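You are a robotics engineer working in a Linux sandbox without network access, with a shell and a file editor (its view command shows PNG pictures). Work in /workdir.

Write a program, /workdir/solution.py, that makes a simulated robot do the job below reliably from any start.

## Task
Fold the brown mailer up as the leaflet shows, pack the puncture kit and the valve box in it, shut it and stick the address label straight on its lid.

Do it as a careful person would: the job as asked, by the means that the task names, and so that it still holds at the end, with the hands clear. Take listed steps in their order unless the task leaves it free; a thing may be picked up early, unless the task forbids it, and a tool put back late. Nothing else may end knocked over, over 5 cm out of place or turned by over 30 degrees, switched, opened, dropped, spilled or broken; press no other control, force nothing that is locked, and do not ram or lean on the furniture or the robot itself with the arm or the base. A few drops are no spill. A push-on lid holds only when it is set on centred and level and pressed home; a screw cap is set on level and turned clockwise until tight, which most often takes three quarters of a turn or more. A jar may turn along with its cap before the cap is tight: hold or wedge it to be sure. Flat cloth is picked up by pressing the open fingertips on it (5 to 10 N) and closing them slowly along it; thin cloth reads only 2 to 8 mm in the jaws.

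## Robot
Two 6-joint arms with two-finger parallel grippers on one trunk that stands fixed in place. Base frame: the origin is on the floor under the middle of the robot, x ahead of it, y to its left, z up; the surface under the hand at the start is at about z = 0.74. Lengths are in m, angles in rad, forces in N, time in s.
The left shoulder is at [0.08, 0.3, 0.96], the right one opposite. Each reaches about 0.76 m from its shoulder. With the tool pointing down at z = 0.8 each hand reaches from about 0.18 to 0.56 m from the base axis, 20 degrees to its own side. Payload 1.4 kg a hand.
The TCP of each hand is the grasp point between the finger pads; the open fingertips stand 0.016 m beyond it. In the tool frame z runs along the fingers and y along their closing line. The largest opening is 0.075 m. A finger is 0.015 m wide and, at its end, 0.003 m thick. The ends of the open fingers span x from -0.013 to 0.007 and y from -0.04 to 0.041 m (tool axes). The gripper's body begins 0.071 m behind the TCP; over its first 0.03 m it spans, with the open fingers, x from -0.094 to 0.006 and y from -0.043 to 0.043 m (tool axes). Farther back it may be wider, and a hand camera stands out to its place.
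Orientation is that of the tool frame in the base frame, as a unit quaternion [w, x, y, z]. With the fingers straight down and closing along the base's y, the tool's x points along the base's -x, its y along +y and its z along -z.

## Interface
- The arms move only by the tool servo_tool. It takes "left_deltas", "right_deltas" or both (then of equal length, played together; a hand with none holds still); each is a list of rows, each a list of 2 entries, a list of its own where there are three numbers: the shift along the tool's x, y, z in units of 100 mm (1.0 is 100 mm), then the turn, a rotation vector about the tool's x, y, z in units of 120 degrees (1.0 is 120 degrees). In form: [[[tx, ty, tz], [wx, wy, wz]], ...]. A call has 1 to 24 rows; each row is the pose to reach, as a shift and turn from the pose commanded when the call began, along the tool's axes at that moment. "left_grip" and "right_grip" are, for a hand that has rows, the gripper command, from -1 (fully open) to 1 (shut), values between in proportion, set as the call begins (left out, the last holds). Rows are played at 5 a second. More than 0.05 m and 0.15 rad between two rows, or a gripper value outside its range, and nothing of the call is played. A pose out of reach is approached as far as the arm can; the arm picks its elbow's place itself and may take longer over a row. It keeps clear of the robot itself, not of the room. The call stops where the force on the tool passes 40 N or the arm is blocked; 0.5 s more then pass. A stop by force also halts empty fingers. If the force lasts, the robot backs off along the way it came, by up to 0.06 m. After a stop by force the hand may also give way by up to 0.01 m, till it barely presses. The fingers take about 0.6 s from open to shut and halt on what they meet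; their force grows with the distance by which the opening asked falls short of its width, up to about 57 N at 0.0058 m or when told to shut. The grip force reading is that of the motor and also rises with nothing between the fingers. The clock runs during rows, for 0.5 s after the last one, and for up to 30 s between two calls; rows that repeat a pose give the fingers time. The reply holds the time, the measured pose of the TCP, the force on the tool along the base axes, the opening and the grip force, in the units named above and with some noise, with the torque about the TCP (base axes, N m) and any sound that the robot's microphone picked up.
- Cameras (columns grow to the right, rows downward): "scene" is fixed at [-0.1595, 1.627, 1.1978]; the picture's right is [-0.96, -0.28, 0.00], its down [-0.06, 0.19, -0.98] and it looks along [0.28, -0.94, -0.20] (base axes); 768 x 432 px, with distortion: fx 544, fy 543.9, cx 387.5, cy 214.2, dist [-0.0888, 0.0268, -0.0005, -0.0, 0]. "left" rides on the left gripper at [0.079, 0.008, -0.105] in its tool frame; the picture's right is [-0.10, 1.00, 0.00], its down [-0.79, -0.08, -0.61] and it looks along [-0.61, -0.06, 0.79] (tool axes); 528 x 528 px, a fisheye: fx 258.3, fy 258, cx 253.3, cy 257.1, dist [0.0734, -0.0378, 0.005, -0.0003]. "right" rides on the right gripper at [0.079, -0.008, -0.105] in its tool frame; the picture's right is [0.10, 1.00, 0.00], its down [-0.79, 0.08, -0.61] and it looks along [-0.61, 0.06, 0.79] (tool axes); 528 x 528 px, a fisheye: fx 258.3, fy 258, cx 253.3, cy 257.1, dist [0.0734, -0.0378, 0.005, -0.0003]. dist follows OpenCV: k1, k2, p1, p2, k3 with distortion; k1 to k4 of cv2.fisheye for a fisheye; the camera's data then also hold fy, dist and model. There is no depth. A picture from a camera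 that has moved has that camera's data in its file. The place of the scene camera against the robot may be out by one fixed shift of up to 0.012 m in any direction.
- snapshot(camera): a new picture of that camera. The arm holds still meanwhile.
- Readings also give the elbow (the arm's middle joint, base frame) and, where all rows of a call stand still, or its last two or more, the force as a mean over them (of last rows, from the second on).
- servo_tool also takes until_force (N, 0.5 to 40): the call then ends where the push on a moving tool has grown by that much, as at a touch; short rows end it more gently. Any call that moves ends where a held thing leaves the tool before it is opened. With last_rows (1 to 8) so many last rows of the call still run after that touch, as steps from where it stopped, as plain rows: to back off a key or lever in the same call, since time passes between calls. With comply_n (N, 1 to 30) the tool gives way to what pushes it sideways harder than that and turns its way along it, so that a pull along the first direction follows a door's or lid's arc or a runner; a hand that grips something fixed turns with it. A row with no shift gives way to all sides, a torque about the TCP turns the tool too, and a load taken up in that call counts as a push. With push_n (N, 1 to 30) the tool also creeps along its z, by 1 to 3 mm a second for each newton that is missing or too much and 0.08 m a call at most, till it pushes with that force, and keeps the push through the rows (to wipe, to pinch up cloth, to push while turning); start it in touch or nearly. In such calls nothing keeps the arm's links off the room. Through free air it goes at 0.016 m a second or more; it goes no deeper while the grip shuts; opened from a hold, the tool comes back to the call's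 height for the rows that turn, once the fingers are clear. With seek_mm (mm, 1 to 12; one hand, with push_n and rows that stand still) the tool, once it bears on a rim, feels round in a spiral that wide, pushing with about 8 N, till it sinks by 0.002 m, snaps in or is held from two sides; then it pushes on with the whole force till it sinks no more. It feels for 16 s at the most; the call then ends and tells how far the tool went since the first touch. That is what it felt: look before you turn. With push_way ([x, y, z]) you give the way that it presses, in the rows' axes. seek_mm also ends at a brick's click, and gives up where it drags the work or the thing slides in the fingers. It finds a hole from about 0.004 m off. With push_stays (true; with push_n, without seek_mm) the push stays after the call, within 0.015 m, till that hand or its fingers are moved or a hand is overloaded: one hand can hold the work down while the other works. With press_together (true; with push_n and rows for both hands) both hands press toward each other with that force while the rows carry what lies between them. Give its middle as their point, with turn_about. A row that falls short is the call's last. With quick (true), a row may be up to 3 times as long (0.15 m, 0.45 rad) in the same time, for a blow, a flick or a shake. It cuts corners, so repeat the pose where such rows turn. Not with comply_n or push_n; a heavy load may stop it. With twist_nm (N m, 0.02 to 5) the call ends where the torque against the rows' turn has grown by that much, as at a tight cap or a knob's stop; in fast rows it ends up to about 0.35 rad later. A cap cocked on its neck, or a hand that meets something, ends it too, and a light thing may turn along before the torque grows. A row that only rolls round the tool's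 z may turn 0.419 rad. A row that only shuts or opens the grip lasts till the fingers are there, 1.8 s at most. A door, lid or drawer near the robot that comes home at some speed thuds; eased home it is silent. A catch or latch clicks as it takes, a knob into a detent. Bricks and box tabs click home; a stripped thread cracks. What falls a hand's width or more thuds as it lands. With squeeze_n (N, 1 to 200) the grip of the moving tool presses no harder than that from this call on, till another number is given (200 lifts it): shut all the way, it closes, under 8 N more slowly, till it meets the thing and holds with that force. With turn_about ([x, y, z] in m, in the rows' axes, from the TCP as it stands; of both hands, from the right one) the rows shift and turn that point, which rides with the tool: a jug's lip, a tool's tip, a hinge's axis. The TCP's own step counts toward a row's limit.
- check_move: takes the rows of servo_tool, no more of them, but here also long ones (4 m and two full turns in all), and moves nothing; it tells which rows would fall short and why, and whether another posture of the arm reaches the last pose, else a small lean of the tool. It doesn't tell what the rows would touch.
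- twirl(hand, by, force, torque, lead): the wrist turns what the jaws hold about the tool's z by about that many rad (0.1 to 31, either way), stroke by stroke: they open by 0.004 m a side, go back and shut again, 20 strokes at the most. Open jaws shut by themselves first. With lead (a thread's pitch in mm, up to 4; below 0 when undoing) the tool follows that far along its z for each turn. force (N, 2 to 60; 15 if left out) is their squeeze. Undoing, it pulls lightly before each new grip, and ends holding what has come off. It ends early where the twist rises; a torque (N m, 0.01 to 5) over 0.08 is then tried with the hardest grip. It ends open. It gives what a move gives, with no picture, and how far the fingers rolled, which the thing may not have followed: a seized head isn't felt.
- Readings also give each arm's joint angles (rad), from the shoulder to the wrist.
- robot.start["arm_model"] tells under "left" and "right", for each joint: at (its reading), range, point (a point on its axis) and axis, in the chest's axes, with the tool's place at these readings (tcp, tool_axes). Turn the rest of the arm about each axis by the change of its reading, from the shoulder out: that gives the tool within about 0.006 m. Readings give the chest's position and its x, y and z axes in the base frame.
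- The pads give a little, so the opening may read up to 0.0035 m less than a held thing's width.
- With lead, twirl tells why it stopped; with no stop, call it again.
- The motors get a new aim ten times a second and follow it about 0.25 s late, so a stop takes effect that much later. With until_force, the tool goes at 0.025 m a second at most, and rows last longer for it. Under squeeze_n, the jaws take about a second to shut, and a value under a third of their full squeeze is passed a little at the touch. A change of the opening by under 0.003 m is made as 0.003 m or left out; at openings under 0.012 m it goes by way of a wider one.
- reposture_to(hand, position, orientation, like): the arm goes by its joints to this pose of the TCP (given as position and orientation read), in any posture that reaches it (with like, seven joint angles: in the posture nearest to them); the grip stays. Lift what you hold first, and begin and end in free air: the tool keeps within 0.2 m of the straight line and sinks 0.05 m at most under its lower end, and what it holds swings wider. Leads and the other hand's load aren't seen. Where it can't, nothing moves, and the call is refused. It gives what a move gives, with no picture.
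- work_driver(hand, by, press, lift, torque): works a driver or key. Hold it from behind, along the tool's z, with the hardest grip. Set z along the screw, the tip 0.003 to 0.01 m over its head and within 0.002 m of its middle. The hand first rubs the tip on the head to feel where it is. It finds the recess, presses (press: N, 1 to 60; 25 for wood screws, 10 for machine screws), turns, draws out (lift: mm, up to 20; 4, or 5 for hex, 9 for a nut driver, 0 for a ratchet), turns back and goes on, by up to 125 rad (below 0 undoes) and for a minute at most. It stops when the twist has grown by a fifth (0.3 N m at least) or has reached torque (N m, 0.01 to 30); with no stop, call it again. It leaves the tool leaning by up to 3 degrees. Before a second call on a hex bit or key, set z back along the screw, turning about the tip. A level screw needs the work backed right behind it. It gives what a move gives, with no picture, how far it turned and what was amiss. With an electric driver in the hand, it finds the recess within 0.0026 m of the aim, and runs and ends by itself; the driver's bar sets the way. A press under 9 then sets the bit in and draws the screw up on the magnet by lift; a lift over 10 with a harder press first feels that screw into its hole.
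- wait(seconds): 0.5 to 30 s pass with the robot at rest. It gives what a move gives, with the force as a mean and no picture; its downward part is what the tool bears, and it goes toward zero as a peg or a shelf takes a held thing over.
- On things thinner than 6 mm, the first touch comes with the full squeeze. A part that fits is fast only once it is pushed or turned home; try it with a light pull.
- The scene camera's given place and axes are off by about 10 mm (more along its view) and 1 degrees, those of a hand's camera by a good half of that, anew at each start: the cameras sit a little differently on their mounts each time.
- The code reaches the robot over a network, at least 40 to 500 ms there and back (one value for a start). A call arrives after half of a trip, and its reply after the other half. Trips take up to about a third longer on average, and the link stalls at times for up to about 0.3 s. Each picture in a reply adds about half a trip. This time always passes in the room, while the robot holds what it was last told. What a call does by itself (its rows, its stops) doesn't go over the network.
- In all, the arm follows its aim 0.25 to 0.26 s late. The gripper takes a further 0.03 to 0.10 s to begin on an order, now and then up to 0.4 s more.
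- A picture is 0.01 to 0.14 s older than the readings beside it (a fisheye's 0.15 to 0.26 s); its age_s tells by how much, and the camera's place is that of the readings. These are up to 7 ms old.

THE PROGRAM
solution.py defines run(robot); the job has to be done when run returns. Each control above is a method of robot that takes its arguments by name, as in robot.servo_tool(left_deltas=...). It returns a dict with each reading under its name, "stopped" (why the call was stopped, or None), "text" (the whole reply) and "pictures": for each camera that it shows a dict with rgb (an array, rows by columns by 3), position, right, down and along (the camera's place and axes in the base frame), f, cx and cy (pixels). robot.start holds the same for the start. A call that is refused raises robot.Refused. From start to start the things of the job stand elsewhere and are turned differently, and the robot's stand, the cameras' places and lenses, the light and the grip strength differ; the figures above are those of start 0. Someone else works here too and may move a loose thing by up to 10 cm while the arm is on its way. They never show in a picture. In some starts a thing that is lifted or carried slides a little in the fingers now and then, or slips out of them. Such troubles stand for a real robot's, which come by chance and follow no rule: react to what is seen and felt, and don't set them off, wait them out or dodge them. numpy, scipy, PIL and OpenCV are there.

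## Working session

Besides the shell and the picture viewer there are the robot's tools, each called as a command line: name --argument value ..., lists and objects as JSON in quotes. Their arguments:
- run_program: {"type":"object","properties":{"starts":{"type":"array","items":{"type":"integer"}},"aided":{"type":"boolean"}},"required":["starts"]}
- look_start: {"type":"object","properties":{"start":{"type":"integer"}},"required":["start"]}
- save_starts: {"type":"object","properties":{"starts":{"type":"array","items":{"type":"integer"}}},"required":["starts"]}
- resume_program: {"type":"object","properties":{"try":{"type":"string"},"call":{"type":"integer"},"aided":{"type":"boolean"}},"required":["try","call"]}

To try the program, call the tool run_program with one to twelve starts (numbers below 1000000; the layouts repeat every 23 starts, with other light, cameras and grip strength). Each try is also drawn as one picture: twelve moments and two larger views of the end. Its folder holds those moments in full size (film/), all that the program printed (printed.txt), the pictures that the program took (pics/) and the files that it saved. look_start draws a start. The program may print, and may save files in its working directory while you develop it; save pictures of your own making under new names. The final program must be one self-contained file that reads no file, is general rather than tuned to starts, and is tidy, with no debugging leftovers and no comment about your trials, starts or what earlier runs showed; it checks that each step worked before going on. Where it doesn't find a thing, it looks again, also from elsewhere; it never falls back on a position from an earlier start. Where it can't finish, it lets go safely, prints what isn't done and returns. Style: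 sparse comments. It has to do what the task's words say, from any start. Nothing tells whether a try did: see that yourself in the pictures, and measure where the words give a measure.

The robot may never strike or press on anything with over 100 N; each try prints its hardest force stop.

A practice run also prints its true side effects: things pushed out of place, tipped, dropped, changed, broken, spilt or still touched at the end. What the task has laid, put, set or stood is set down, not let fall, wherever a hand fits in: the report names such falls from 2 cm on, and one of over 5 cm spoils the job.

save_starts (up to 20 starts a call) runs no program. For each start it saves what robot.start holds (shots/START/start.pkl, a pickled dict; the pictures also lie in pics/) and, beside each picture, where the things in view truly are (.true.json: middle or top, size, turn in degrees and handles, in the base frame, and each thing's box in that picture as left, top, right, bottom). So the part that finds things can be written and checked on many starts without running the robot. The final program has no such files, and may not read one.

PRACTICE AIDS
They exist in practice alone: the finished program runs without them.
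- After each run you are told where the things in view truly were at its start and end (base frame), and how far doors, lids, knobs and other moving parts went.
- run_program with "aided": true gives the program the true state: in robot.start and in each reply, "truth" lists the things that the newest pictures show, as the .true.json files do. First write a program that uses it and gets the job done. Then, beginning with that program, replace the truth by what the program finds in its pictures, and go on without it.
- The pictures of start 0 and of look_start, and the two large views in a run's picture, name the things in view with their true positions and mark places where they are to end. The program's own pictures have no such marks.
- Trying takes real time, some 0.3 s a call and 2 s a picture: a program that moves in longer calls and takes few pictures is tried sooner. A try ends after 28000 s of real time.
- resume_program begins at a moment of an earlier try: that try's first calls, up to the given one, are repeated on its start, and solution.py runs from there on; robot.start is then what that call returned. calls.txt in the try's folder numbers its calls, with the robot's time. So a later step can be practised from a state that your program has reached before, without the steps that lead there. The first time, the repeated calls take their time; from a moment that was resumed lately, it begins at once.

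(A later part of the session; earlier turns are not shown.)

```bash
cd /workdir/dev && sed -n 1,400p p5_steps.py
```

```text
# ---------------------------------------------------------------- the steps

class Side:
    """Poses for work at one side of the mailer: the jaws close along u, which runs outward; lengths in mm."""

    def __init__(self, out, flip, along, pitch):
        self.turn, self.flip, self.along, self.pitch = rz(rad(out)), flip, along, pitch

    def key(self, u, z, lean, gap=0, push=(0, 0), finger=1):
        """The end of the outer finger (or, with -1, the inner) at (u, z), the hand leaning outward."""
        R = self.turn @ tool(90 * self.flip, self.pitch, lean * self.flip)
        corner = R @ vec(6 * np.sign(self.pitch), -finger * self.flip * gap / 2, 0) * MM
        tip = self.turn @ vec(u, self.along, z) * MM - corner
        return Key(tip, R, gap * MM, wrench(self.turn @ vec(push[0], 0, push[1]), corner))


def sides(out, alongs, pitches=(-20, -10, 0, 10, 20, 30)):
    return [Side(out, *way) for way in product((1, -1), alongs, pitches)]


def slack(key):
    return key._replace(push=SLACK)


def with_parts(name):
    return [part for part in NAMES if MOVES_WITH[INDEX[part], INDEX[name]]]


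class Press(Hold):
    """A fingertip presses on the card."""

    def __init__(self, states, points, force, height=CARD):
        ways = [stylus((*point, height), R, -force * UP) for point in points for R in TILTS]
        keys = pick(stacked(ways), (slice(None), None))
        self.offer(ways, keys, states, 2 * from_card(hand_balls(*keys[:3]), states, skip=3)[:, 0] - MM, len(ways))

    def take(self, job, arm, seat):
        job.approach(arm, slack(seat)._replace(tip=seat.tip + 10 * MM * UP))
        job.follow(arm, [slack(seat), seat], 0.02)
        job.eyes.moved()

    def release(self, job, arm, seat):
        job.leave(arm, -0.03 * arm.aim[1][:, 2])


class Pinch(Hold):
    """A standing panel is pinched from above; if a wall is named, that is then stood upright."""

    def __init__(self, states, name, points, force=0, wall=None, squeeze=22):
        self.name, self.wall, self.force, self.squeeze = name, wall, force, squeeze
        self.after = {wall: 88} if wall else {}
        ways, state = list(product(points, (1, -1), (-55, -45, -30, -15, 0, 15, 30, 45, 55))), states[0]
        upright = self.stood(state, 90)
        keys = stacked([stacked([self.at(way, state, 40, 36), self.at(way, state, 0, 36), self.at(way, upright, press=force)]) for way in ways])
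        centres = hand_balls(*keys[:3])
        room = np.minimum(from_card(centres[:, :2], [state], [name], skip=3).min(1), from_card(centres[:, 2], states[1:] + [upright], [name], skip=3))
        self.offer(ways, keys, [state, state, upright], 2 * room - 1e-4 * np.abs([way[2] for way in ways]), len(ways))

    def stood(self, state, angle):
        return bent(state, **{self.wall: angle}) if self.wall else state

    def at(self, way, state, off=0, gap=CARD, press=0, lift=0):
        (x, y), flip, pitch = way
        shape, along = local_shape(state), rz(rad(pitch)) @ vec(0, -np.sign(y), 0)
        R = shape.R[INDEX[self.name]] @ np.array([np.cross(flip * UP, along), flip * UP, along]).T
        return Key(shape.at(self.name, x, y + off * np.sign(y)) + (lift * MM - TABLE) * UP, R, gap * MM, wrench(-press * UP))

    def grip(self, job, arm, way):
        job.approach(arm, self.at(way, job.state, 40, 36))
        job.follow(arm, [self.at(way, job.state, 0, 36)], 0.04)
        job.body.settle(arm)
        job.squeeze(arm, self.squeeze)
        job.eyes.moved(3 * MM, 3)

    def take(self, job, arm, way, upright=89):
        self.grip(job, arm, way)
        if self.wall:
            angles = np.linspace(job.eyes.angle(self.wall), upright, 3)
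            job.follow(arm, [self.at(way, self.stood(job.state, angle), press=3) for angle in angles], 0.03, 1)
            job.eyes.expect(3, **{self.wall: upright})
        else:
            job.follow(arm, [self.at(way, job.state, press=self.force)], 0.03, 1)

    def release(self, job, arm, way):
        job.follow(arm, [self.at(way, job.state)], 0.03, 1)
        job.unclasp(arm, 40)
        job.follow(arm, [self.at(way, job.state, 45, 40)], 0.05)
        job.eyes.expect(**{self.wall or self.name: None})
        job.eyes.moved(2 * MM, 1)

    def do(self, job, arm, way, seat):
        self.take(job, arm, way, 93)
        job.dwell(2)
        self.release(job, arm, way)


def handle(states, force=0):
    return Pinch(states, "front", [(x, -88) for x in (-45, -25, 0, 25, 45)], force, "front")


class Slide:
    """A fingertip of each hand bears on the flat card and takes it along a way."""
    POINTS = {"base": [(x, y) for x in (-62, 62) for y in (-42, 42)], "back": [(-45, 90), (45, 90)],
              "lid": [(x, y) for x in (-50, 50) for y in (150, 212)],
              "outer_l": [(-115, -35), (-115, 35)], "outer_r": [(115, -35), (115, 35)]}
    LEANS = np.array([tool(*a) for a in product(range(-90, 91, 30), (-15, 0, 20, 35), (-25, 0, 25))])

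    def __init__(self, room, state, poses):
        self.poses = poses
        flat = [name for name in self.POINTS if (np.abs(state[3:-1][MOVES_WITH[INDEX[name]][1:]]) < rad(10)).all()]
        points = vec(*[(*point, CARD) for name in flat for point in self.POINTS[name]])
        if state[2 + INDEX["lid"]] > rad(60):
            points = vec(*product((-68, 68), (-46, 46), [TOP]))
        some, found = poses[np.linspace(0, len(poses) - 1, 5).astype(int)], []
        for arm in room.body.arms:
            keys = self.keys(arm, points[:, None, None], self.LEANS[:, None], some)
            ease, centres = ease_at(room, arm, keys, some)
            ease = np.minimum(ease, 2 * room.on_table(centres[..., 0, :])).min(-1)
            ease = np.minimum(ease, 0.03) - 0.03 * (1 + self.LEANS[:, 2, 2])
            k = np.repeat(np.arange(len(points)), 12), np.argsort(-ease, 1)[:, :12].ravel()
            card = 2 * from_card(hand_balls(keys.tip[k], keys.R[k], 0.0), [state], skip=3).min(-1) + 4 * MM
            found.append((points[k[0]], self.LEANS[k[1]], np.minimum(ease[k], card), centres[k]))
        left, right = found
        lever = norm(left[0][:, None] - right[0]) * MM
        score = np.minimum(np.minimum.outer(left[2], right[2]), (lever - 0.13) / 2)
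        for j in np.argsort(-score.max(0)):
            score[:, j] = np.min([score[:, j]] + [apart(left[3][:, k], right[3][j, k]) for k in range(len(some))], 0)
        best = np.unravel_index(score.argmax(), score.shape)
        self.score, self.seats = score[best], [(hand[0][k], hand[1][k]) for hand, k in zip(found, best)]

    @staticmethod
    def keys(arm, point, lean, poses):
        """The hand keeps its bearing to the arm while the card turns under it."""
        reach = placed(Key(point * MM, DOWN, 0, 0), poses)[0] - foot(arm.side)
        return stylus(point, rz(np.arctan2(reach[..., 1], reach[..., 0]) - poses[..., 2]) @ lean, -9 * UP)

    def do(self, job):
        arms = job.body.arms
        job.park(arms[1])
        for arm, seat in zip(arms, self.seats):
            key = self.keys(arm, *seat, job.state[:3])
            job.approach(arm, slack(key)._replace(tip=key.tip + 10 * MM * UP))
        poses = self.poses + np.linspace(1, 0, len(self.poses))[:, None] * wrap(job.state[:3] - self.poses[0])
        tracks = {arm: placed(self.keys(arm, *seat, poses), poses) for arm, seat in zip(arms, self.seats)}

        def both(rows, lift, press, drag, speed):
            job.body.play({arm: [(tips[k] + lift * UP, R[k], wrench(drag * unit(np.gradient(tips, axis=0))[k] - press * UP)) for k in rows]
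                           for arm, (tips, R) in tracks.items()}, speed)

        both([0], 0, 0, 0, 0.02)
        both([0], 0, 9, 0, 0.02)
        job.eyes.moved(8 * MM, 4, poses[-1])
        both(range(len(poses)), 0, 9, 4, 0.06)
        both([-1], 0, 0, 0, 0.03)
        both([-1], 0.02, 0, 0, 0.04)


class Carry:
    """The mailer is dragged along a way by its front wall."""

    def __init__(self, room, state, poses):
        self.poses, self.hold, self.score = poses, handle([state]), -np.inf
        some = poses[np.linspace(0, len(poses) - 1, 7).astype(int)]
        for arm in room.body.arms:
            ease = np.min([self.hold.ease(room, arm, self.hold.keys, pose)[0].min(1) for pose in some], 0)
            ease = np.minimum(np.minimum(ease, self.hold.merit), 0.03) - 1e-4 * np.abs([way[0][0] for way in self.hold.ways])
            if ease.max() > self.score:
                self.score, self.arm, self.way = ease.max(), arm, self.hold.ways[ease.argmax()]

    def do(self, job):
        job.park(job.room.other(self.arm))
        self.hold.grip(job, self.arm, self.way)
        poses = self.poses + np.linspace(1, 0, len(self.poses))[:, None] * wrap(job.state[:3] - self.poses[0])
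        key = self.hold.at(self.way, job.state, lift=5)
        job.eyes.moved(4 * MM, 3, poses[-1])
        job.body.play({self.arm: list(zip(*placed(key, poses)))}, 0.06)
        self.hold.release(job, self.arm, self.way)


class Prise(Step):
    """One fingertip stands on the card while the other, squeezing a flat panel's edge, swings it up till the crease sets."""
    name, hinge, length = "front", 61.5, 55
    spots = [(0.4, 0.04, -55), (0.4, 0.02, -130), (0.38, 0.15, -45), (0.37, 0.14, -145), (0.48, 0.05, 5), (0.48, 0.05, 35),
             (0.48, 0.04, 150), (0.48, 0.04, 178)]

    def __init__(self, state, angle):
        self.angle, self.after = angle, {"front": spring_back(angle)}
        self.rest = max(0, deg(state[2 + INDEX["front"]]))
        ways = sides(-90, (-60, -35, 35, 60), (-10, 0, 10, 20))
        keys = stacked([stacked(self.path(way)[1::3]) for way in ways])
        room = 8 * MM + 2 * from_card(hand_balls(*keys[:3]), [state], with_parts("front"), skip=6).min(-1)
        self.offer(ways, keys, [state] * 4, np.minimum(room, ENOUGH) - 1e-4 * np.abs([way.pitch for way in ways]))

    def path(self, way):
        foot = vec(self.hinge + self.length * np.cos(rad(self.rest)) - 70, CARD)
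        key = partial(way.key, lean=2.4, gap=75, finger=-1)
        drop = self.length * np.sin(rad(self.rest))
        keys = [key(foot[0], 13 + drop), key(*foot), key(*foot)._replace(push=wrench(-10 * UP)), key(*foot, push=(0, -28))]
        keys[-1].push[1] *= 0.75
        for angle in np.linspace(self.rest, self.angle, 7):
            span = vec(self.hinge, 0) + self.length * polar(angle) - foot
            lean = np.arcsin(drop / norm(span)) - np.arctan2(span[1], span[0])
            keys.append(way.key(*foot, deg(lean), np.sqrt(span @ span - drop ** 2), (-6, -28), -1))
        return keys

    def do(self, job, arm, way, seat):
        keys = self.path(way)
        job.approach(arm, keys[0])
        job.follow(arm, keys[1:4], 0.02)
        job.follow(arm, keys[3:4], 0.02, 1, squeeze_n=16, rest=6)
        for part in (keys[4:7], keys[7:9], keys[9:]):
            job.follow(arm, part, 0.01, 1)
        job.follow(arm, [keys[-1]._replace(push=keys[-1].push / 3)], 0.02, -1, squeeze_n=200)
        job.leave(arm)


def finger_skin():
    """Points on a finger, from the end of its gripping face; y runs toward its back."""
    up = np.arange(0, 57, 2.0)
    back, thick = np.interp(up, (0, 22, 36, 56), (5, 16, 27, 56)), np.interp(up, (0, 16, 32, 56), (3, 5.5, 10, 20))
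    return np.vstack([np.c_[x, y, -up] for x, share in ((6 + 0 * up, 1), (3 - back / 2, 1), (-back, 0.6)) for y in (0 * up, share * thick)]) * MM


SKIN = finger_skin()


def spring_back(angle):
    return 0.6 * (angle - 12)


def easiest_paths(ease, turning):
    """For each tilt at the middle key: the cost of the easiest run of tilts through all keys, and that run."""
    cost, middle = np.exp(-np.maximum(ease, -0.05) / 0.006), ease.shape[1] // 2
    total, runs = cost[:, middle].copy(), [np.arange(len(ease))]
    for columns in (range(middle), range(ease.shape[1] - 1, middle, -1)):
        so_far, came = 0, []
        for k in columns:
            options = so_far + cost[:, k] + turning
            came.append(options.argmin(1))
            so_far = options.min(1)
        total += so_far
        runs.reverse()
        for step in came[::-1]:
            runs.append(step[runs[-1]])
    return total, np.transpose(runs)


class Fold(Step):
    """A fingertip pushes a panel round its crease from behind. A route lists (angle, x, y, force), with places on the flat blank."""

    def __init__(self, state, name, touched, routes, seats, press, gap=0.0, dwell=6):
        self.name, self.touched, self.gap, self.dwell, self.angle = name, touched, gap, dwell, routes[0][-1][0]
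        self.angles = np.linspace(deg(state[2 + INDEX[name]]), self.angle, 8)
        self.states = [self.bent(state, angle) for angle in self.angles]
        usable = np.abs(TILTS[:, 2, 1]) > (0.3 if gap else -1)
        turns, self.tilts = TURNS[usable][:, usable], TILTS[usable]
        self.turning = np.where(turns < rad(37), 0.08 * turns, 1e6)
        self.routes = [self.follow(np.transpose([np.interp(self.angles, *np.transpose(route)[[0, k]]) for k in (1, 2, 3)]))
                       for route in routes]
        self.hold, self.after = self.holder(seats, press), {name: max(spring_back(self.angles[-1]) + 5, self.angles[0])}

    def holder(self, seats, press):
        return Press(self.states, seats, press)

    def bent(self, state, angle):
        return bent(state, **{self.name: angle})

    def leading(self, state, lead):
        return 1 + lead

    def touch(self, shape, point, normal):
        """Where the pushing finger's end is when it bears on the card at or beside the point, and by how much it leads the rest."""
        R = self.tilts
        lower = -np.sign(R[:, 2, 1] + 1e-9)[:, None] * R[..., 1]
        skin = SKIN[:, :1] * R[:, None, :, 0] + SKIN[:, 1:2] * lower[:, None] + SKIN[:, 2:] * R[:, None, :, 2]
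        if not self.gap:
            skin = np.concatenate([skin, skin - 2 * SKIN[:, 1:2] * lower[:, None]], 1)
        upper = np.resize(SKIN[:, 2], skin.shape[1]) < -0.02
        end, lead, some = np.tile(point, (len(R), 1)), np.zeros(len(R)), np.arange(len(R))
        for share in (0.8, 0.8, 0.8, 1):
            depth = np.full(skin[some].shape[:2], -0.03)
            for k in map(INDEX.get, self.touched):
                local = (end[some, None] + skin[some] - shape.t[k]) @ shape.R[k]
                depth = np.maximum(depth, np.where(beyond_outline(k, local[..., :2]) < 0, local[..., 2] + CARD / 2 * MM, -1))
            sunk = np.maximum(depth.max(1), -6 * MM)
            end[some] -= sunk[:, None] * normal
            lead[some] = depth[:, ~upper].max(1) - depth[:, upper].max(1)
            lack = np.maximum(TABLE - end[some, 2] - skin[some, :, 2].min(1), 0)
            end[some] += (share * lack / R[some, 2, 2])[:, None] * R[some, :, 2]
            some = some[lack > 0]
        return end, lower, lead

    def follow(self, marks):
        """For each tilt of the hand: keys that just touch the card, how well they do, and the way in."""
        R, keys, merit, gap = self.tilts, [], [], np.full(len(self.tilts), self.gap)
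        for state, (x, y, force) in zip(self.states, marks):
            shape = local_shape(state)
            k = min(map(INDEX.get, self.touched), key=lambda k: beyond_outline(k, vec(x, y) * MM))
            point, normal = shape.at(NAMES[k], x, y), shape.R[k][:, 2]
            end, lower, lead = self.touch(shape, point, normal)
            tip = end - self.gap / 2 * lower - TABLE * UP
            slant = np.minimum(R[..., 2] @ normal, 0)
            push = force * (1 + slant ** 2)[:, None] * unit(normal - slant[:, None] * R[..., 2])
            keys.append(Key(tip, R, gap, np.stack([push, np.cross(self.gap / 2 * lower, push)], 1)))
            centres = hand_balls(tip, R, gap)
            body = card_distance(shape, centres[:, FINGERS:] + TABLE * UP) - RADII[FINGERS:centres.shape[1]]
            overlap = -beyond_outline(k, ((end - shape.t[k]) @ shape.R[k])[:, :2])
            merit.append(np.min([8 * MM + 2 * from_card(centres, [state], self.touched, skip=3), 4 * MM + 2 * body.min(1),
                                 0.1 * (slant + 0.95), 8 * MM + 3 * overlap,
                                 0.05 + (end - point) @ normal, self.leading(state, lead)], 0))
            if len(keys) == 1:
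                away = tip - 0.012 * (R[..., 2] + normal)
                away[:, 2] = np.maximum(away[:, 2], np.minimum(tip[:, 2] + 8 * MM, 0.025))
        return Key(*(np.swapaxes(a, 0, 1) for a in stacked(keys))), np.transpose(merit), away

    def candidates(self, room, arm, pose):
        found, columns = [], np.arange(len(self.states))
        for keys, merit, away in self.routes:
            ease, centres = self.ease(room, arm, keys, pose)
            ease = np.minimum(ease, merit)
            cost, runs = easiest_paths(np.minimum(ease, 0.03), self.turning)
            for run in runs[np.argsort(cost)[:8]]:
                least = ease[run, columns].min()
                found.append((min(least, ENOUGH) + 0.2 * least - 5e-4 * self.turning[run[1:], run[:-1]].sum() / 0.08,
                              arm, (pick(keys, (run, columns)), away[run[0]]), centres[run, columns]))
        return found

    def do(self, job, arm, way, seat):
        keys = [pick(way[0], k) for k in range(len(self.states))]
        outside = slack(keys[0])._replace(tip=way[1])
        low = self.gap and keys[0].tip[2] < 0.02
        job.approach(arm, outside)
        if low:
            job.follow(arm, [outside._replace(tip=np.r_[outside.tip[:2], keys[0].tip[2]], push=wrench(-UP))], 0.02)
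        job.follow(arm, [keys[0]._replace(push=keys[0].push / 2 - wrench(2 * UP * low))], 0.02)
        job.bear(arm, keys[1:] + keys[-1:])
        job.dwell(self.dwell)
        job.eyes.expect(12, **self.after)
        job.follow(arm, [slack(key) for key, angle in zip(keys, self.angles) if angle > spring_back(self.angles[-1]) - 20][::-1], 0.08)
        job.leave(arm, -0.04 * arm.aim[1][:, 2])


class Front(Fold):
    spots = Prise.spots

    def __init__(self, state, angle):
        routes = [[(0, x, -108, 4), (60, x, -106, 4.5), (angle, x, -103, 5)] for x in (-35, 35)]
        super().__init__(state, "front", with_parts("front"), routes, list(product((-45, -20, 0, 20, 45), (10, 35))), 24, 0.03, 4)


class Tilt(Fold):
    """With the back wall held down, the base is swung up: that opens the way to get behind the wall."""
    spots = Prise.spots

    def __init__(self, state, angle):
        routes = [[(0, x, -108, 1.5), (30, x, -106, 1.5), (angle, x, -100, 1.5)] for x in (-35, 35)]
        super().__init__(state, "back", with_parts("front"), routes, list(product((-50, -25, 0, 25, 50), (88, 98))), 20, 0.03, 4)
        self.after["rock"] = self.after["back"]

    def bent(self, state, angle):
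        return bent(state, back=angle, rock=angle)


class Flatten(Step):
    """A mailer that has come to rest on its back wall is tipped back onto its base."""
    name, after, need = "rock", {"rock": 0}, 0.008

    def __init__(self, state):
        states = [bent(state, rock=share * deg(state[-1])) for share in (1, 1, 0.5, 0)]
        ways = list(product(product((-50, 0, 50), (0, 25)), TILTS[TILTS[:, 2, 2] < -0.8]))
        shapes = list(map(local_shape, states))
        keys = stacked([stacked([stylus((shape.at("base", *point, off) - TABLE * UP) / MM, R) for shape, off in zip(shapes, (18, 2, 2, 3))])
                        for point, R in ways])
        centres = hand_balls(*keys[:3])
        room = np.min([from_card(centres[:, k], [s], skip=3) for k, s in enumerate(states)], 0)
        self.offer([pick(keys, k) for k in range(len(ways))], keys, states, 2 * room, 200)

    def do(self, job, arm, way, seat):
        job.approach(arm, pick(way, 0))
        job.follow(arm, [pick(way, k) for k in (1, 2, 3)], 0.03)
        job.leave(arm)


class Back(Fold):
    need, spots = 0.009, Prise.spots

    def __init__(self, state, angle):
        routes = [[(30, s * 90, 168, 1.5), (60, s * 80, 160, 1.5), (95, s * 55, 135, 2), (125, s * 20, 105, 4), (angle, s * 20, 105, 7)]
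                  for s in (-1, 1)]
        super().__init__(state, "back", ["back", "lid", "wing_l", "wing_r"], routes, list(product((-115, 115), (-40, -15))), 14, dwell=25)


class Ear(Fold):
    """An ear is pushed low down and with the very fingertip, or its wall would bend instead."""
    need = 0.014

    def __init__(self, state, name, angle):
        self.wall = NAMES[PARENT[INDEX[name]]]
```

```bash
cd /workdir/dev && sed -n 400,760p p5_steps.py
```

```text
        self.wall = NAMES[PARENT[INDEX[name]]]
        x, y = 123 * (1 if name.endswith("_r") else -1), 75 * (1 if self.wall == "back" else -1)
        route = [(0, x, y, 1), (80, x, 1.05 * y, 1.3), (angle, x, y, 1.5)]
        super().__init__(state, name, [name], [route], list(product((-45, -20, 0, 20, 45), (-30, 0, 25))), 12, dwell=3)
        self.after[self.wall] = deg(self.states[-1][2 + INDEX[self.wall]])

    def bent(self, state, angle):
        return bent(state, **{self.name: angle, self.wall: deg(state[2 + INDEX[self.wall]]) - 6 * np.sin(rad(min(angle, 90)))})

    def leading(self, state, lead):
        return np.maximum(0.012 + 2 * lead, 0.009 + 0.2 * lead) + 0.04 * np.sin(state[2 + INDEX[self.name]]) ** 4


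class Wing(Fold):
    """A lid wing is pushed round while the other hand pinches the tuck flap."""
    spots = [(0.36, 0.03, -92)]

    def __init__(self, state, name, angle):
        s = 1 if name.endswith("_r") else -1
        super().__init__(state, name, [name], [[(0, s * 106, y, 2.5), (angle, s * 108, y, 3)] for y in (190, 205)], [(s * 25, 250), (s * 45, 250)], 6, dwell=8)

    def holder(self, seats, press):
        return Pinch(self.states[:1], "tuck", seats, press, squeeze=30)


class Roll(Step):
    """The side is swung up by its end; with the jaws astride it, the inner wall is turned down and pinched home."""
    # Outer, top and inner crease angles; the hand's lean; the jaws' gap; the force.
    RISE = ((5, 6, 5, 42, 0, 1), (14, 16, 10, 42, 0, 2), (30, 23, 11, 42, 10, 2), (50, 21, 9, 42, 30, 2), (70, 18, 7, 42, 50, 2),
            (90, 18, 7, 42, 66, 3), (92, 36, 13, 38, 68, 4))
    OVER = ((91, 61, 13, 24, 66, 4), (90, 80, 23, 14, 58, 4), (90, 91, 42, 7, 47, 4), (90, 92, 58, 2, 35, 4), (90, 92, 70, 0, 26, 3))
    spots = [(0.42, 0.04, -90), (0.42, 0.16, -90), (0.38, 0.275, -68), (0.47, 0.18, -60)]

    def __init__(self, state, end):
        self.name, parts = "inner" + end, [name + end for name in ("outer", "top", "inner")]
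        self.rest = [deg(state[2 + INDEX[part]]) for part in parts]
        self.flat, marks = self.rest[0] < 9, np.array(self.RISE + self.OVER)
        slopes = marks[:, :3].sum(1)
        self.marks = np.maximum(marks, (*self.rest, 0, 0, 0))[slopes > min(sum(self.rest) + 5, 230)]
        self.first = (*self.rest, *(np.interp(sum(self.rest), slopes, marks[:, k]) for k in (3, 4)), 0)
        ways, some = sides(0 if end == "_r" else 180, (-15, -5, 5), range(-30, 41, 10)), self.marks[::-2]
        keys = stacked([stacked(self.under(way)[1:2] + [self.at(way, *mark) for mark in some]) for way in ways])
        room = 8 * MM + 2 * from_card(hand_balls(*keys[:3]), [state], parts + ["front_ear" + end, "back_ear" + end], skip=6).min(-1)
        states = [bent(state, front=90, **dict(zip(parts, mark))) for mark in (self.rest, *some)]
        self.offer(ways, keys, states, np.minimum(room, ENOUGH) - 1e-4 * np.abs([way.pitch for way in ways]))
        self.hold, self.after = handle([state] + states, 12), dict.fromkeys(parts, 88)

    def under(self, way):
        if self.flat:
            return [way.key(216, 14, 38), way.key(210, 3, 38), way.key(187, 3, 38)]
        return [self.at(way, *self.first, off=off) for off in (14, 8, 0)]

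    def at(self, way, outer, top, inner, lean, gap, force, off=0):
        """The inner finger behind the side's end: the edge bears on the finger till the fingertip bears on the card."""
        slopes = np.cumsum((outer, top, inner))
        edge = vec(83.2, CARD / 2) + polar(slopes) @ (55.1, 6.8, 53.5) + CARD / 2 * polar(slopes[-1] - 90)
        slope = max(slopes[-1], 99 - lean)
        point = edge - np.interp(slope, (140, 230), (13, 10)) * polar(slope) + (off + np.interp(slope, (100, 230), (2.5, 0))) * polar(slope - 90)
        return way.key(*point, lean, gap, force * polar(slope + 90), -1)

    def do(self, job, arm, way, seat):
        holder = job.room.other(arm)
        job.approach(arm, self.under(way)[0])
        job.follow(arm, self.under(way)[1:2], 0.02)
        job.follow(holder, [self.hold.at(seat, job.state, lift=34 * self.flat)], 0.04, 1)
        job.follow(arm, self.under(way)[2:], 0.02)
        job.follow(holder, [self.hold.at(seat, job.state, press=press) for press in (0, 12)], 0.03, 1)
        for mark in self.marks:
            job.follow(arm, [self.at(way, *mark)], 0.05)
        job.follow(arm, [way.key(75, 11, 0, 28, finger=0)], 0.02)
        for force, u in ((18, 77), (30, 79)):
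            job.squeeze(arm, force)
            job.follow(arm, [way.key(u, 14, 0, 10, finger=0)], 0.02, 1, rest=3)
        job.follow(arm, [way.key(79, 14, 0, 10, (0, -press), 0) for press in (20, 20, 0)], 0.02, 1)
        job.unclasp(arm, 28)
        job.leave(arm, 60 * MM * UP)


class Seat(Step):
    """The fingertips, set across a rolled wall's top, press its tabs home."""

    def __init__(self, state, end):
        self.name, self.x = "top" + end, 79 if end == "_r" else -79
        self.after = {name + end: 90 for name in ("outer", "top", "inner")}
        ways = [tool(heading, pitch, lean) for heading, pitch, lean in product((0, 180), (-8, 0, 8), range(-40, 41, 10))]
        keys = stacked([stacked([self.at(R, 72), self.at(R, 58, 22)]) for R in ways])
        self.offer(ways, keys, [state] * 2, np.minimum(2 * from_card(hand_balls(*keys[:3]), [state], skip=3).min(1), ENOUGH)
                   - 0.01 * (1 + keys.R[:, 0, 2, 2]))

    def at(self, R, z, force=0):
        return Key(vec(self.x, -8, z) * MM, R, 0.0, wrench(-force * UP))

    def do(self, job, arm, way, seat):
        job.approach(arm, self.at(way, 70))
        job.follow(arm, [self.at(way, 58, force) for force in (0, 20)], 0.02, rest=3)
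        job.leave(arm)


class Move(Step):
    """A small box is taken by its long sides and set down at one of the spots (centre, axes, cost), given in the mailer's frame."""
    need, LIFT = 0.008, 19

    def __init__(self, state, name, block, spots, height, pitches):
        self.name, self.block, self.height = name, block, height
        self.lying = self.spot(state, *block.pose)
        ways = list(product(spots, (0, 180), pitches, (0, -12)))
        keys = stacked([stacked([self.at_start(way, 50), self.at_start(way), self.at_end(way, height), self.at_end(way, wider=8)]) for way in ways])
        room = 6 * MM + 2 * from_card(hand_balls(*keys[:3]), [state], skip=3).min(1)
        self.offer(ways, keys, [state] * 4, np.minimum(room, 0.03) - [way[0][2] - 1e-4 * way[3] for way in ways], len(ways))

    @staticmethod
    def spot(state, x, y, yaw, cost=0):
        return rz(-state[2]) @ vec(x - state[0], y - state[1], 8 * MM), rz(yaw - state[2]), cost

    def key(self, way, centre, R, gap, push=0):
        pitch, along = way[2:]
        return Key(centre + R @ vec(along, 0, 6 * np.sin(rad(abs(pitch))) - 6) * MM, R @ tool(0, pitch), gap, wrench(-push * UP))

    def at_start(self, way, lift=0):
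        return self.key(way, self.lying[0] + lift * MM * UP, self.lying[1] @ rz(rad(way[1])), WIDE)

    def at_end(self, way, lift=0, wider=0, push=0):
        centre, R, _ = way[0]
        return self.key(way, centre + lift * MM * (UP - R[:, 0] / 5), R, 2 * self.block.half[1] + wider * MM, push)

    def best(self, room, pose, least=-1):
        return super().best(room.without(self.name), pose, least)

    def sight(self, job, view):
        """Find the box in a view from close by; it is to be where it is believed."""
        block, believed = find_box([view], self.name, job.room.table), job.room.blocks[self.name]
        if block is None:
            raise Missing(self.name)
        block.yaw = believed.yaw + wrap(2 * (block.yaw - believed.yaw)) / 2
        job.room.blocks[self.name] = block
        log("  sight", self.name, (block.pose - believed.pose) * (1e3, 1e3, deg(1)))  # DEV
        if travel(block.pose, believed.pose) > 0.03:
            raise Moved(self.name)
        self.block, self.lying = block, self.spot(job.state, *block.pose)

    def in_hand(self, job, arm, way, gripped):
        """The way, corrected for where along the jaws the box now sits; gripped is the view when they shut on it."""
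        view, block = job.eyes.view(arm), copy(self.block)
        view.p, view.R = gripped.p, gripped.R
        share = block.trace(view, box_colour(view, self.name), 0.05, (20, 12, 8, 5, 3), 2 * MM)
        slid = (block.centre - self.block.centre) @ rz(self.block.yaw + rad(way[1]))[:, 0] / MM
        log("  in hand", share, slid)  # DEV
        if abs(arm.gap - 2 * block.half[1]) > 8 * MM:
            raise Missing(self.name)
        return way[:3] + (way[3] - slid * (share > 0.5),)

    def do(self, job, arm, way, seat):
        self.sight(job, job.approach(arm, self.at_start(way, 50)))
        job.follow(arm, [self.at_start(way, 30)], 0.04)
        job.body.settle(arm)
        job.follow(arm, [self.at_start(way)], 0.04)
        job.body.settle(arm)
        job.squeeze(arm, 9)
        if abs(arm.gap - 2 * self.block.half[1]) > 6 * MM:
            raise Missing(self.name)
        gripped = job.eyes.view(arm)
        arm.cargo = (job.room.blocks.pop(self.name).frame() - arm.aim[0]) @ arm.aim[1]
        job.follow(arm, [self.at_start(way, self.LIFT)], 0.04, 1)
        job.room.go(arm, *placed(self.at_end(way, self.height), job.state))
        job.body.settle(arm)
        way = self.in_hand(job, arm, way, gripped)
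        job.look(arm)
        job.follow(arm, [self.at_end(way, self.height - 5)], 0.03, 1)
        job.body.settle(arm, within=1.5 * MM)
        job.follow(arm, [self.at_end(way, 10), self.at_end(way, push=2)], 0.04, 1)
        job.unclasp(arm, arm.gap / MM + 9)
        centre, R = placed(Key(*way[0][:2], 0, 0), job.state)
        job.room.blocks[self.name] = Block(*centre[:2], np.arctan2(R[1, 0], R[0, 0]), 2 * self.block.half)
        job.follow(arm, [self.at_end(way, max(self.height, 50), 9)], 0.05)
        job.unclasp(arm, 75)
        self.sight(job, job.eyes.view(arm))


class Pack(Move):
    """A box goes into one half of the mailer, the hand leaning off the side wall and the lid."""
    spots = [(0.42, 0.08, -90)]

    def __init__(self, state, name, block, x):
        super().__init__(state, name, block, [(vec(x, 4, 15) * MM, rz(np.pi / 2) @ rx(rad(-10 * np.sign(x))), 0)], 80, (20, 25, 30, 35))


class Crease(Pinch):
    """The tuck flap is pinched and swung forward, bearing down on the lid to keep the mailer in place."""
    spots = Wing.spots

    def __init__(self, state, angle):
        self.name, self.wall, self.squeeze, self.after = "tuck", None, 30, {"lid": 0, "tuck": spring_back(angle) + 6}
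        self.marks = [(deg(state[2 + INDEX["lid"]]) * (1 - t) - 8 * t, deg(state[2 + INDEX["tuck"]]) * (1 - t) + angle * t) for t in np.linspace(0, 1, 6)]
        ways = list(product([(x, 256) for x in (-20, 0, 20)], (1, -1), range(-40, 41, 10)))
        states = [state] + [bent(state, lid=lid, tuck=tuck) for lid, tuck in self.marks[1::2]]
        keys = stacked([stacked([self.at(way, state, 40, 36)] + [self.at(way, s, press=4) for s in states[1:]]) for way in ways])
        centres = hand_balls(*keys[:3])
        room = np.min([from_card(centres[:, k], [s], ["tuck"], skip=3) for k, s in enumerate(states)], 0)
        self.offer(ways, keys, states, 2 * room - 1e-4 * np.abs([way[2] for way in ways]))

    def do(self, job, arm, way, seat):
        self.grip(job, arm, way)
        states = [bent(job.state, lid=lid, tuck=tuck) for lid, tuck in self.marks]
        for state in states:
            job.follow(arm, [self.at(way, state, press=4)], 0.05, 1)
        job.dwell(3)
        job.eyes.expect(6, **self.after)
        job.follow(arm, [self.at(way, state, press=4) for state in (states[-2], job.state)], 0.05, 1)
        self.release(job, arm, way)


class Prop(Hold):
    """A fingertip stands behind the back wall."""

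    def __init__(self, states, x):
        ways = [Key(vec(x, 63 + np.abs(R[1, :2]) @ (6, 3), z) * MM, R, 0.0, SLACK) for z in (25, 40) for R in TILTS]
        keys = pick(stacked(ways), (slice(None), None))
        self.offer(ways, keys, states, 8 * MM + 2 * from_card(hand_balls(*keys[:3]), states, skip=3)[:, 0], len(ways))

    def take(self, job, arm, seat):
        job.approach(arm, seat._replace(tip=seat.tip + vec(0, 10 * MM, 0)))
        job.follow(arm, [seat._replace(push=wrench((0, -0.5, 0)))], 0.015)
        job.eyes.moved()

    def release(self, job, arm, seat):
        job.follow(arm, [seat._replace(tip=seat.tip + vec(0, 12 * MM, 0))], 0.04)


class Shut(Step):
    """With the jaws astride the lid's end, one fingertip turns the tuck flap in; then the other presses the lid home."""
    # Lid and tuck flap angles; the hand's lean; the force, outward and up.
    MARKS = ((12, 72, 0, 0.5, -1.5), (24, 85, 0, -1, -2.7), (32, 100, 0, -2, -3.3), (40, 114, 0, -2.8, -3), (50, 118, 7, -3.2, -3),
             (60, 117, 16, -3.5, -3), (68, 115, 23, -3.5, -3), (75, 112, 25, -3, -3))
    name, GAP, after = "lid", 48, {"lid": 85, "tuck": 92}
    need, spots = 0.012, [(0.35, 0.03, -95), (0.38, 0.18, -140), (0.38, -0.15, -40)]

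    def __init__(self, state, side):
        ways, self.start = sides(-90, (40 * side,), range(-30, 41, 10)), deg(state[2 + np.array([INDEX["lid"], INDEX["tuck"]])])
        marks = [(*self.start, 0), self.MARKS[3], self.MARKS[-1]]
        states = [bent(state, lid=mark[0], tuck=mark[1]) for mark in marks]
        keys = stacked([stacked([self.at(way, *mark) for mark in marks]) for way in ways])
        self.offer(ways, keys, states, ENOUGH - 1e-4 * np.abs([way.pitch for way in ways]))
        self.hold = Prop(states, 55 * side)

    def at(self, way, lid, tuck, lean, *push, off=0):
        slope = 90 - lid - tuck
        point = vec(-61.5, 56.5) + 119.7 * polar(90 - lid) + 34 * polar(slope) + (CARD / 2 + off) * polar(slope + 90)
        return way.key(*point, lean, self.GAP, push or (0, 0))

    def on_lid(self, way, lid, lean, gap, force, along=72):
        return way.key(*vec(-61.5, 56.5) + along * polar(90 - lid) + CARD / 2 * polar(180 - lid), lean, gap, (0, -force), -1)

    def do(self, job, arm, way, seat):
        job.approach(arm, self.at(way, *self.start, 0, off=14))
        job.follow(arm, [self.at(way, *self.start, 0)], 0.02)
        for lid, tuck, *rest in self.MARKS:
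            job.follow(arm, [self.at(way, max(lid, self.start[0]), max(tuck, self.start[1]), *rest)], 0.04)
        job.follow(arm, [self.on_lid(way, 76, 0, self.GAP, 4)], 0.03)
        peek()  # DEV
        job.unclasp(arm, 72)
        job.follow(arm, [self.on_lid(way, 80, 0, 72, 4), self.on_lid(way, 91, 0, 72, 8)], 0.03)
        job.dwell(5)
        job.leave(arm, 60 * MM * UP)


class Dab(Step):
    """Both fingertips press on the shut lid, at one place after another."""

    def __init__(self, state, name, points, force, gap):
        self.name, self.points, self.force, self.gap = name, points, force, gap
        ways = [tool(heading, pitch) for heading, pitch in product((90, -90), (-15, 0, 15, 30))]
        keys = stacked([stacked([self.at(R, points[0], 25), self.at(R, points[-1], 0, force)]) for R in ways])
        self.offer(ways, keys, [state] * 2, ENOUGH - 0.01 * (1 + keys.R[:, 0, 2, 2]))

    def at(self, R, point, lift, force=0):
        return stylus((*point, TOP + lift), R, -force * UP)._replace(gap=self.gap * MM)

    def do(self, job, arm, way, seat):
        job.approach(arm, self.at(way, self.points[0], 25))
        for point in self.points:
            job.follow(arm, [self.at(way, point, lift, force) for lift, force in ((9, 0), (0, 0), (0, self.force))], 0.03, rest=3)
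            job.follow(arm, [self.at(way, point, lift) for lift in (0, 9)], 0.04)
        job.leave(arm)


class Label(Step):
    """The label's free end is lifted on one finger and pinched; it is peeled off and laid down from its far end."""
    name, ACROSS, FAR, FREE = "label", 18, -58.5, 96

    def __init__(self, state, label):
        self.label, self.state = label, state
        self.hold = Press([state], [(self.ACROSS + x, y) for x in (-20, 0) for y in (5, 20)], 10, TOP)

    def at_feeder(self, way, u, z, gap=0):
        key, turn = way[0].key(u, z, way[1], gap), rz(self.label.yaw - self.state[2])
        origin = rz(-self.state[2]) @ (self.label.centre - vec(*self.state[:2], TABLE)) - 0.075 * UP
        return key._replace(tip=origin + turn @ key.tip, R=turn @ key.R)

    def at_lid(self, way, slope, lift=0, back=0, gap=0):
        """The hand with the label's far end on the lid and its chord at this slope."""
        bend = rad(90 - way[2] - slope)
        u, z = vec(self.FAR + back, TOP + lift) + self.FREE * (1 - 0.09 * bend ** 2) * polar(slope)
        key = way[0].key(u, z, way[2], gap)
        return key._replace(tip=key.tip + vec(self.ACROSS * MM, 0, 0))

    def best(self, room, pose, least=-1):
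        self.state = np.r_[pose[:3], self.state[3:]]
        ways = list(product(sides(-90, (0,), (-30, -20, -10, 0, 10, 20, 30)), (22, 30), (35, 45)))
        keys = stacked([stacked([self.at_feeder(way, 55, 63, 36), self.at_feeder(way, 0, 190), self.at_lid(way, 55), self.at_lid(way, 8)]) for way in ways])
        self.offer(ways, keys, [self.state] * 4, ENOUGH + 1e-4 * np.array([lean + laying - 75 - abs(side.pitch) for side, lean, laying in ways]))
        return super().best(room.without("feeder"), pose, least)

    def sight(self, job, arm):
        view = job.eyes.view(arm)
        share = self.label.trace(view, view.glow, 0.2, height_sd=4 * MM)
        log("  label", share, self.label.centre * 1e3, deg(self.label.yaw))  # DEV
        if share < 0.5:
            raise Missing("label")
        self.state = job.state

    def peel(self, job, arm, way):
        self.state = job.state
        job.room.go(arm, *placed(self.at_feeder(way, 68, 110, 36), self.state), 36 * MM)
        self.sight(job, arm)
        job.follow(arm, [self.at_feeder(way, 66, 85, 36)], 0.03)
        job.body.settle(arm)
        self.sight(job, arm)
        job.follow(arm, [self.at_feeder(way, 63, 66, 36), self.at_feeder(way, 55, 63, 36)], 0.02)
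        job.body.settle(arm, within=MM)
        job.follow(arm, [self.at_feeder(way, 50, 70, 36), self.at_feeder(way, 44, 84, 36)], 0.02)
        job.squeeze(arm, 10)
        job.follow(arm, [self.at_feeder(way, u, z) for u, z in ((28, 105), (15, 135), (0, 165), (0, 190))], 0.04, 1)
        arm.cargo = vec(*product((-0.038, 0, 0.038), [0], (0.02, 0.06, 0.1))) @ ry(rad(way[0].pitch))
        peek(); job.eyes.view(arm); log(TRUTH["address label"])  # DEV

    def lay(self, job, arm, way):
        slope = 90 - way[2] + 8
        job.room.go(arm, *placed(self.at_lid(way, slope, 40), job.state), speed=0.08)
        job.body.settle(arm)
        job.look(arm)
        job.follow(arm, [self.at_lid(way, slope, 8)], 0.03, 1)
        job.body.settle(arm, within=MM)
        job.follow(arm, [self.at_lid(way, angle) for angle in (slope, 45, 35, 25, 15, 8)], 0.03, 1)
        peek(); job.eyes.view(arm); log(TRUTH["address label"])  # DEV

    def perform(self, job, arm, way, seat):
        holder = job.room.other(arm)
        job.park(holder)
        self.peel(job, arm, way)
        self.lay(job, arm, way)
        self.hold.take(job, holder, seat)
        job.unclasp(arm, 16)
        job.follow(arm, [self.at_lid(way, 8, 0, back, 16) for back in (0, 50)], 0.02)
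        job.park(arm)
        self.hold.release(job, holder, seat)
```

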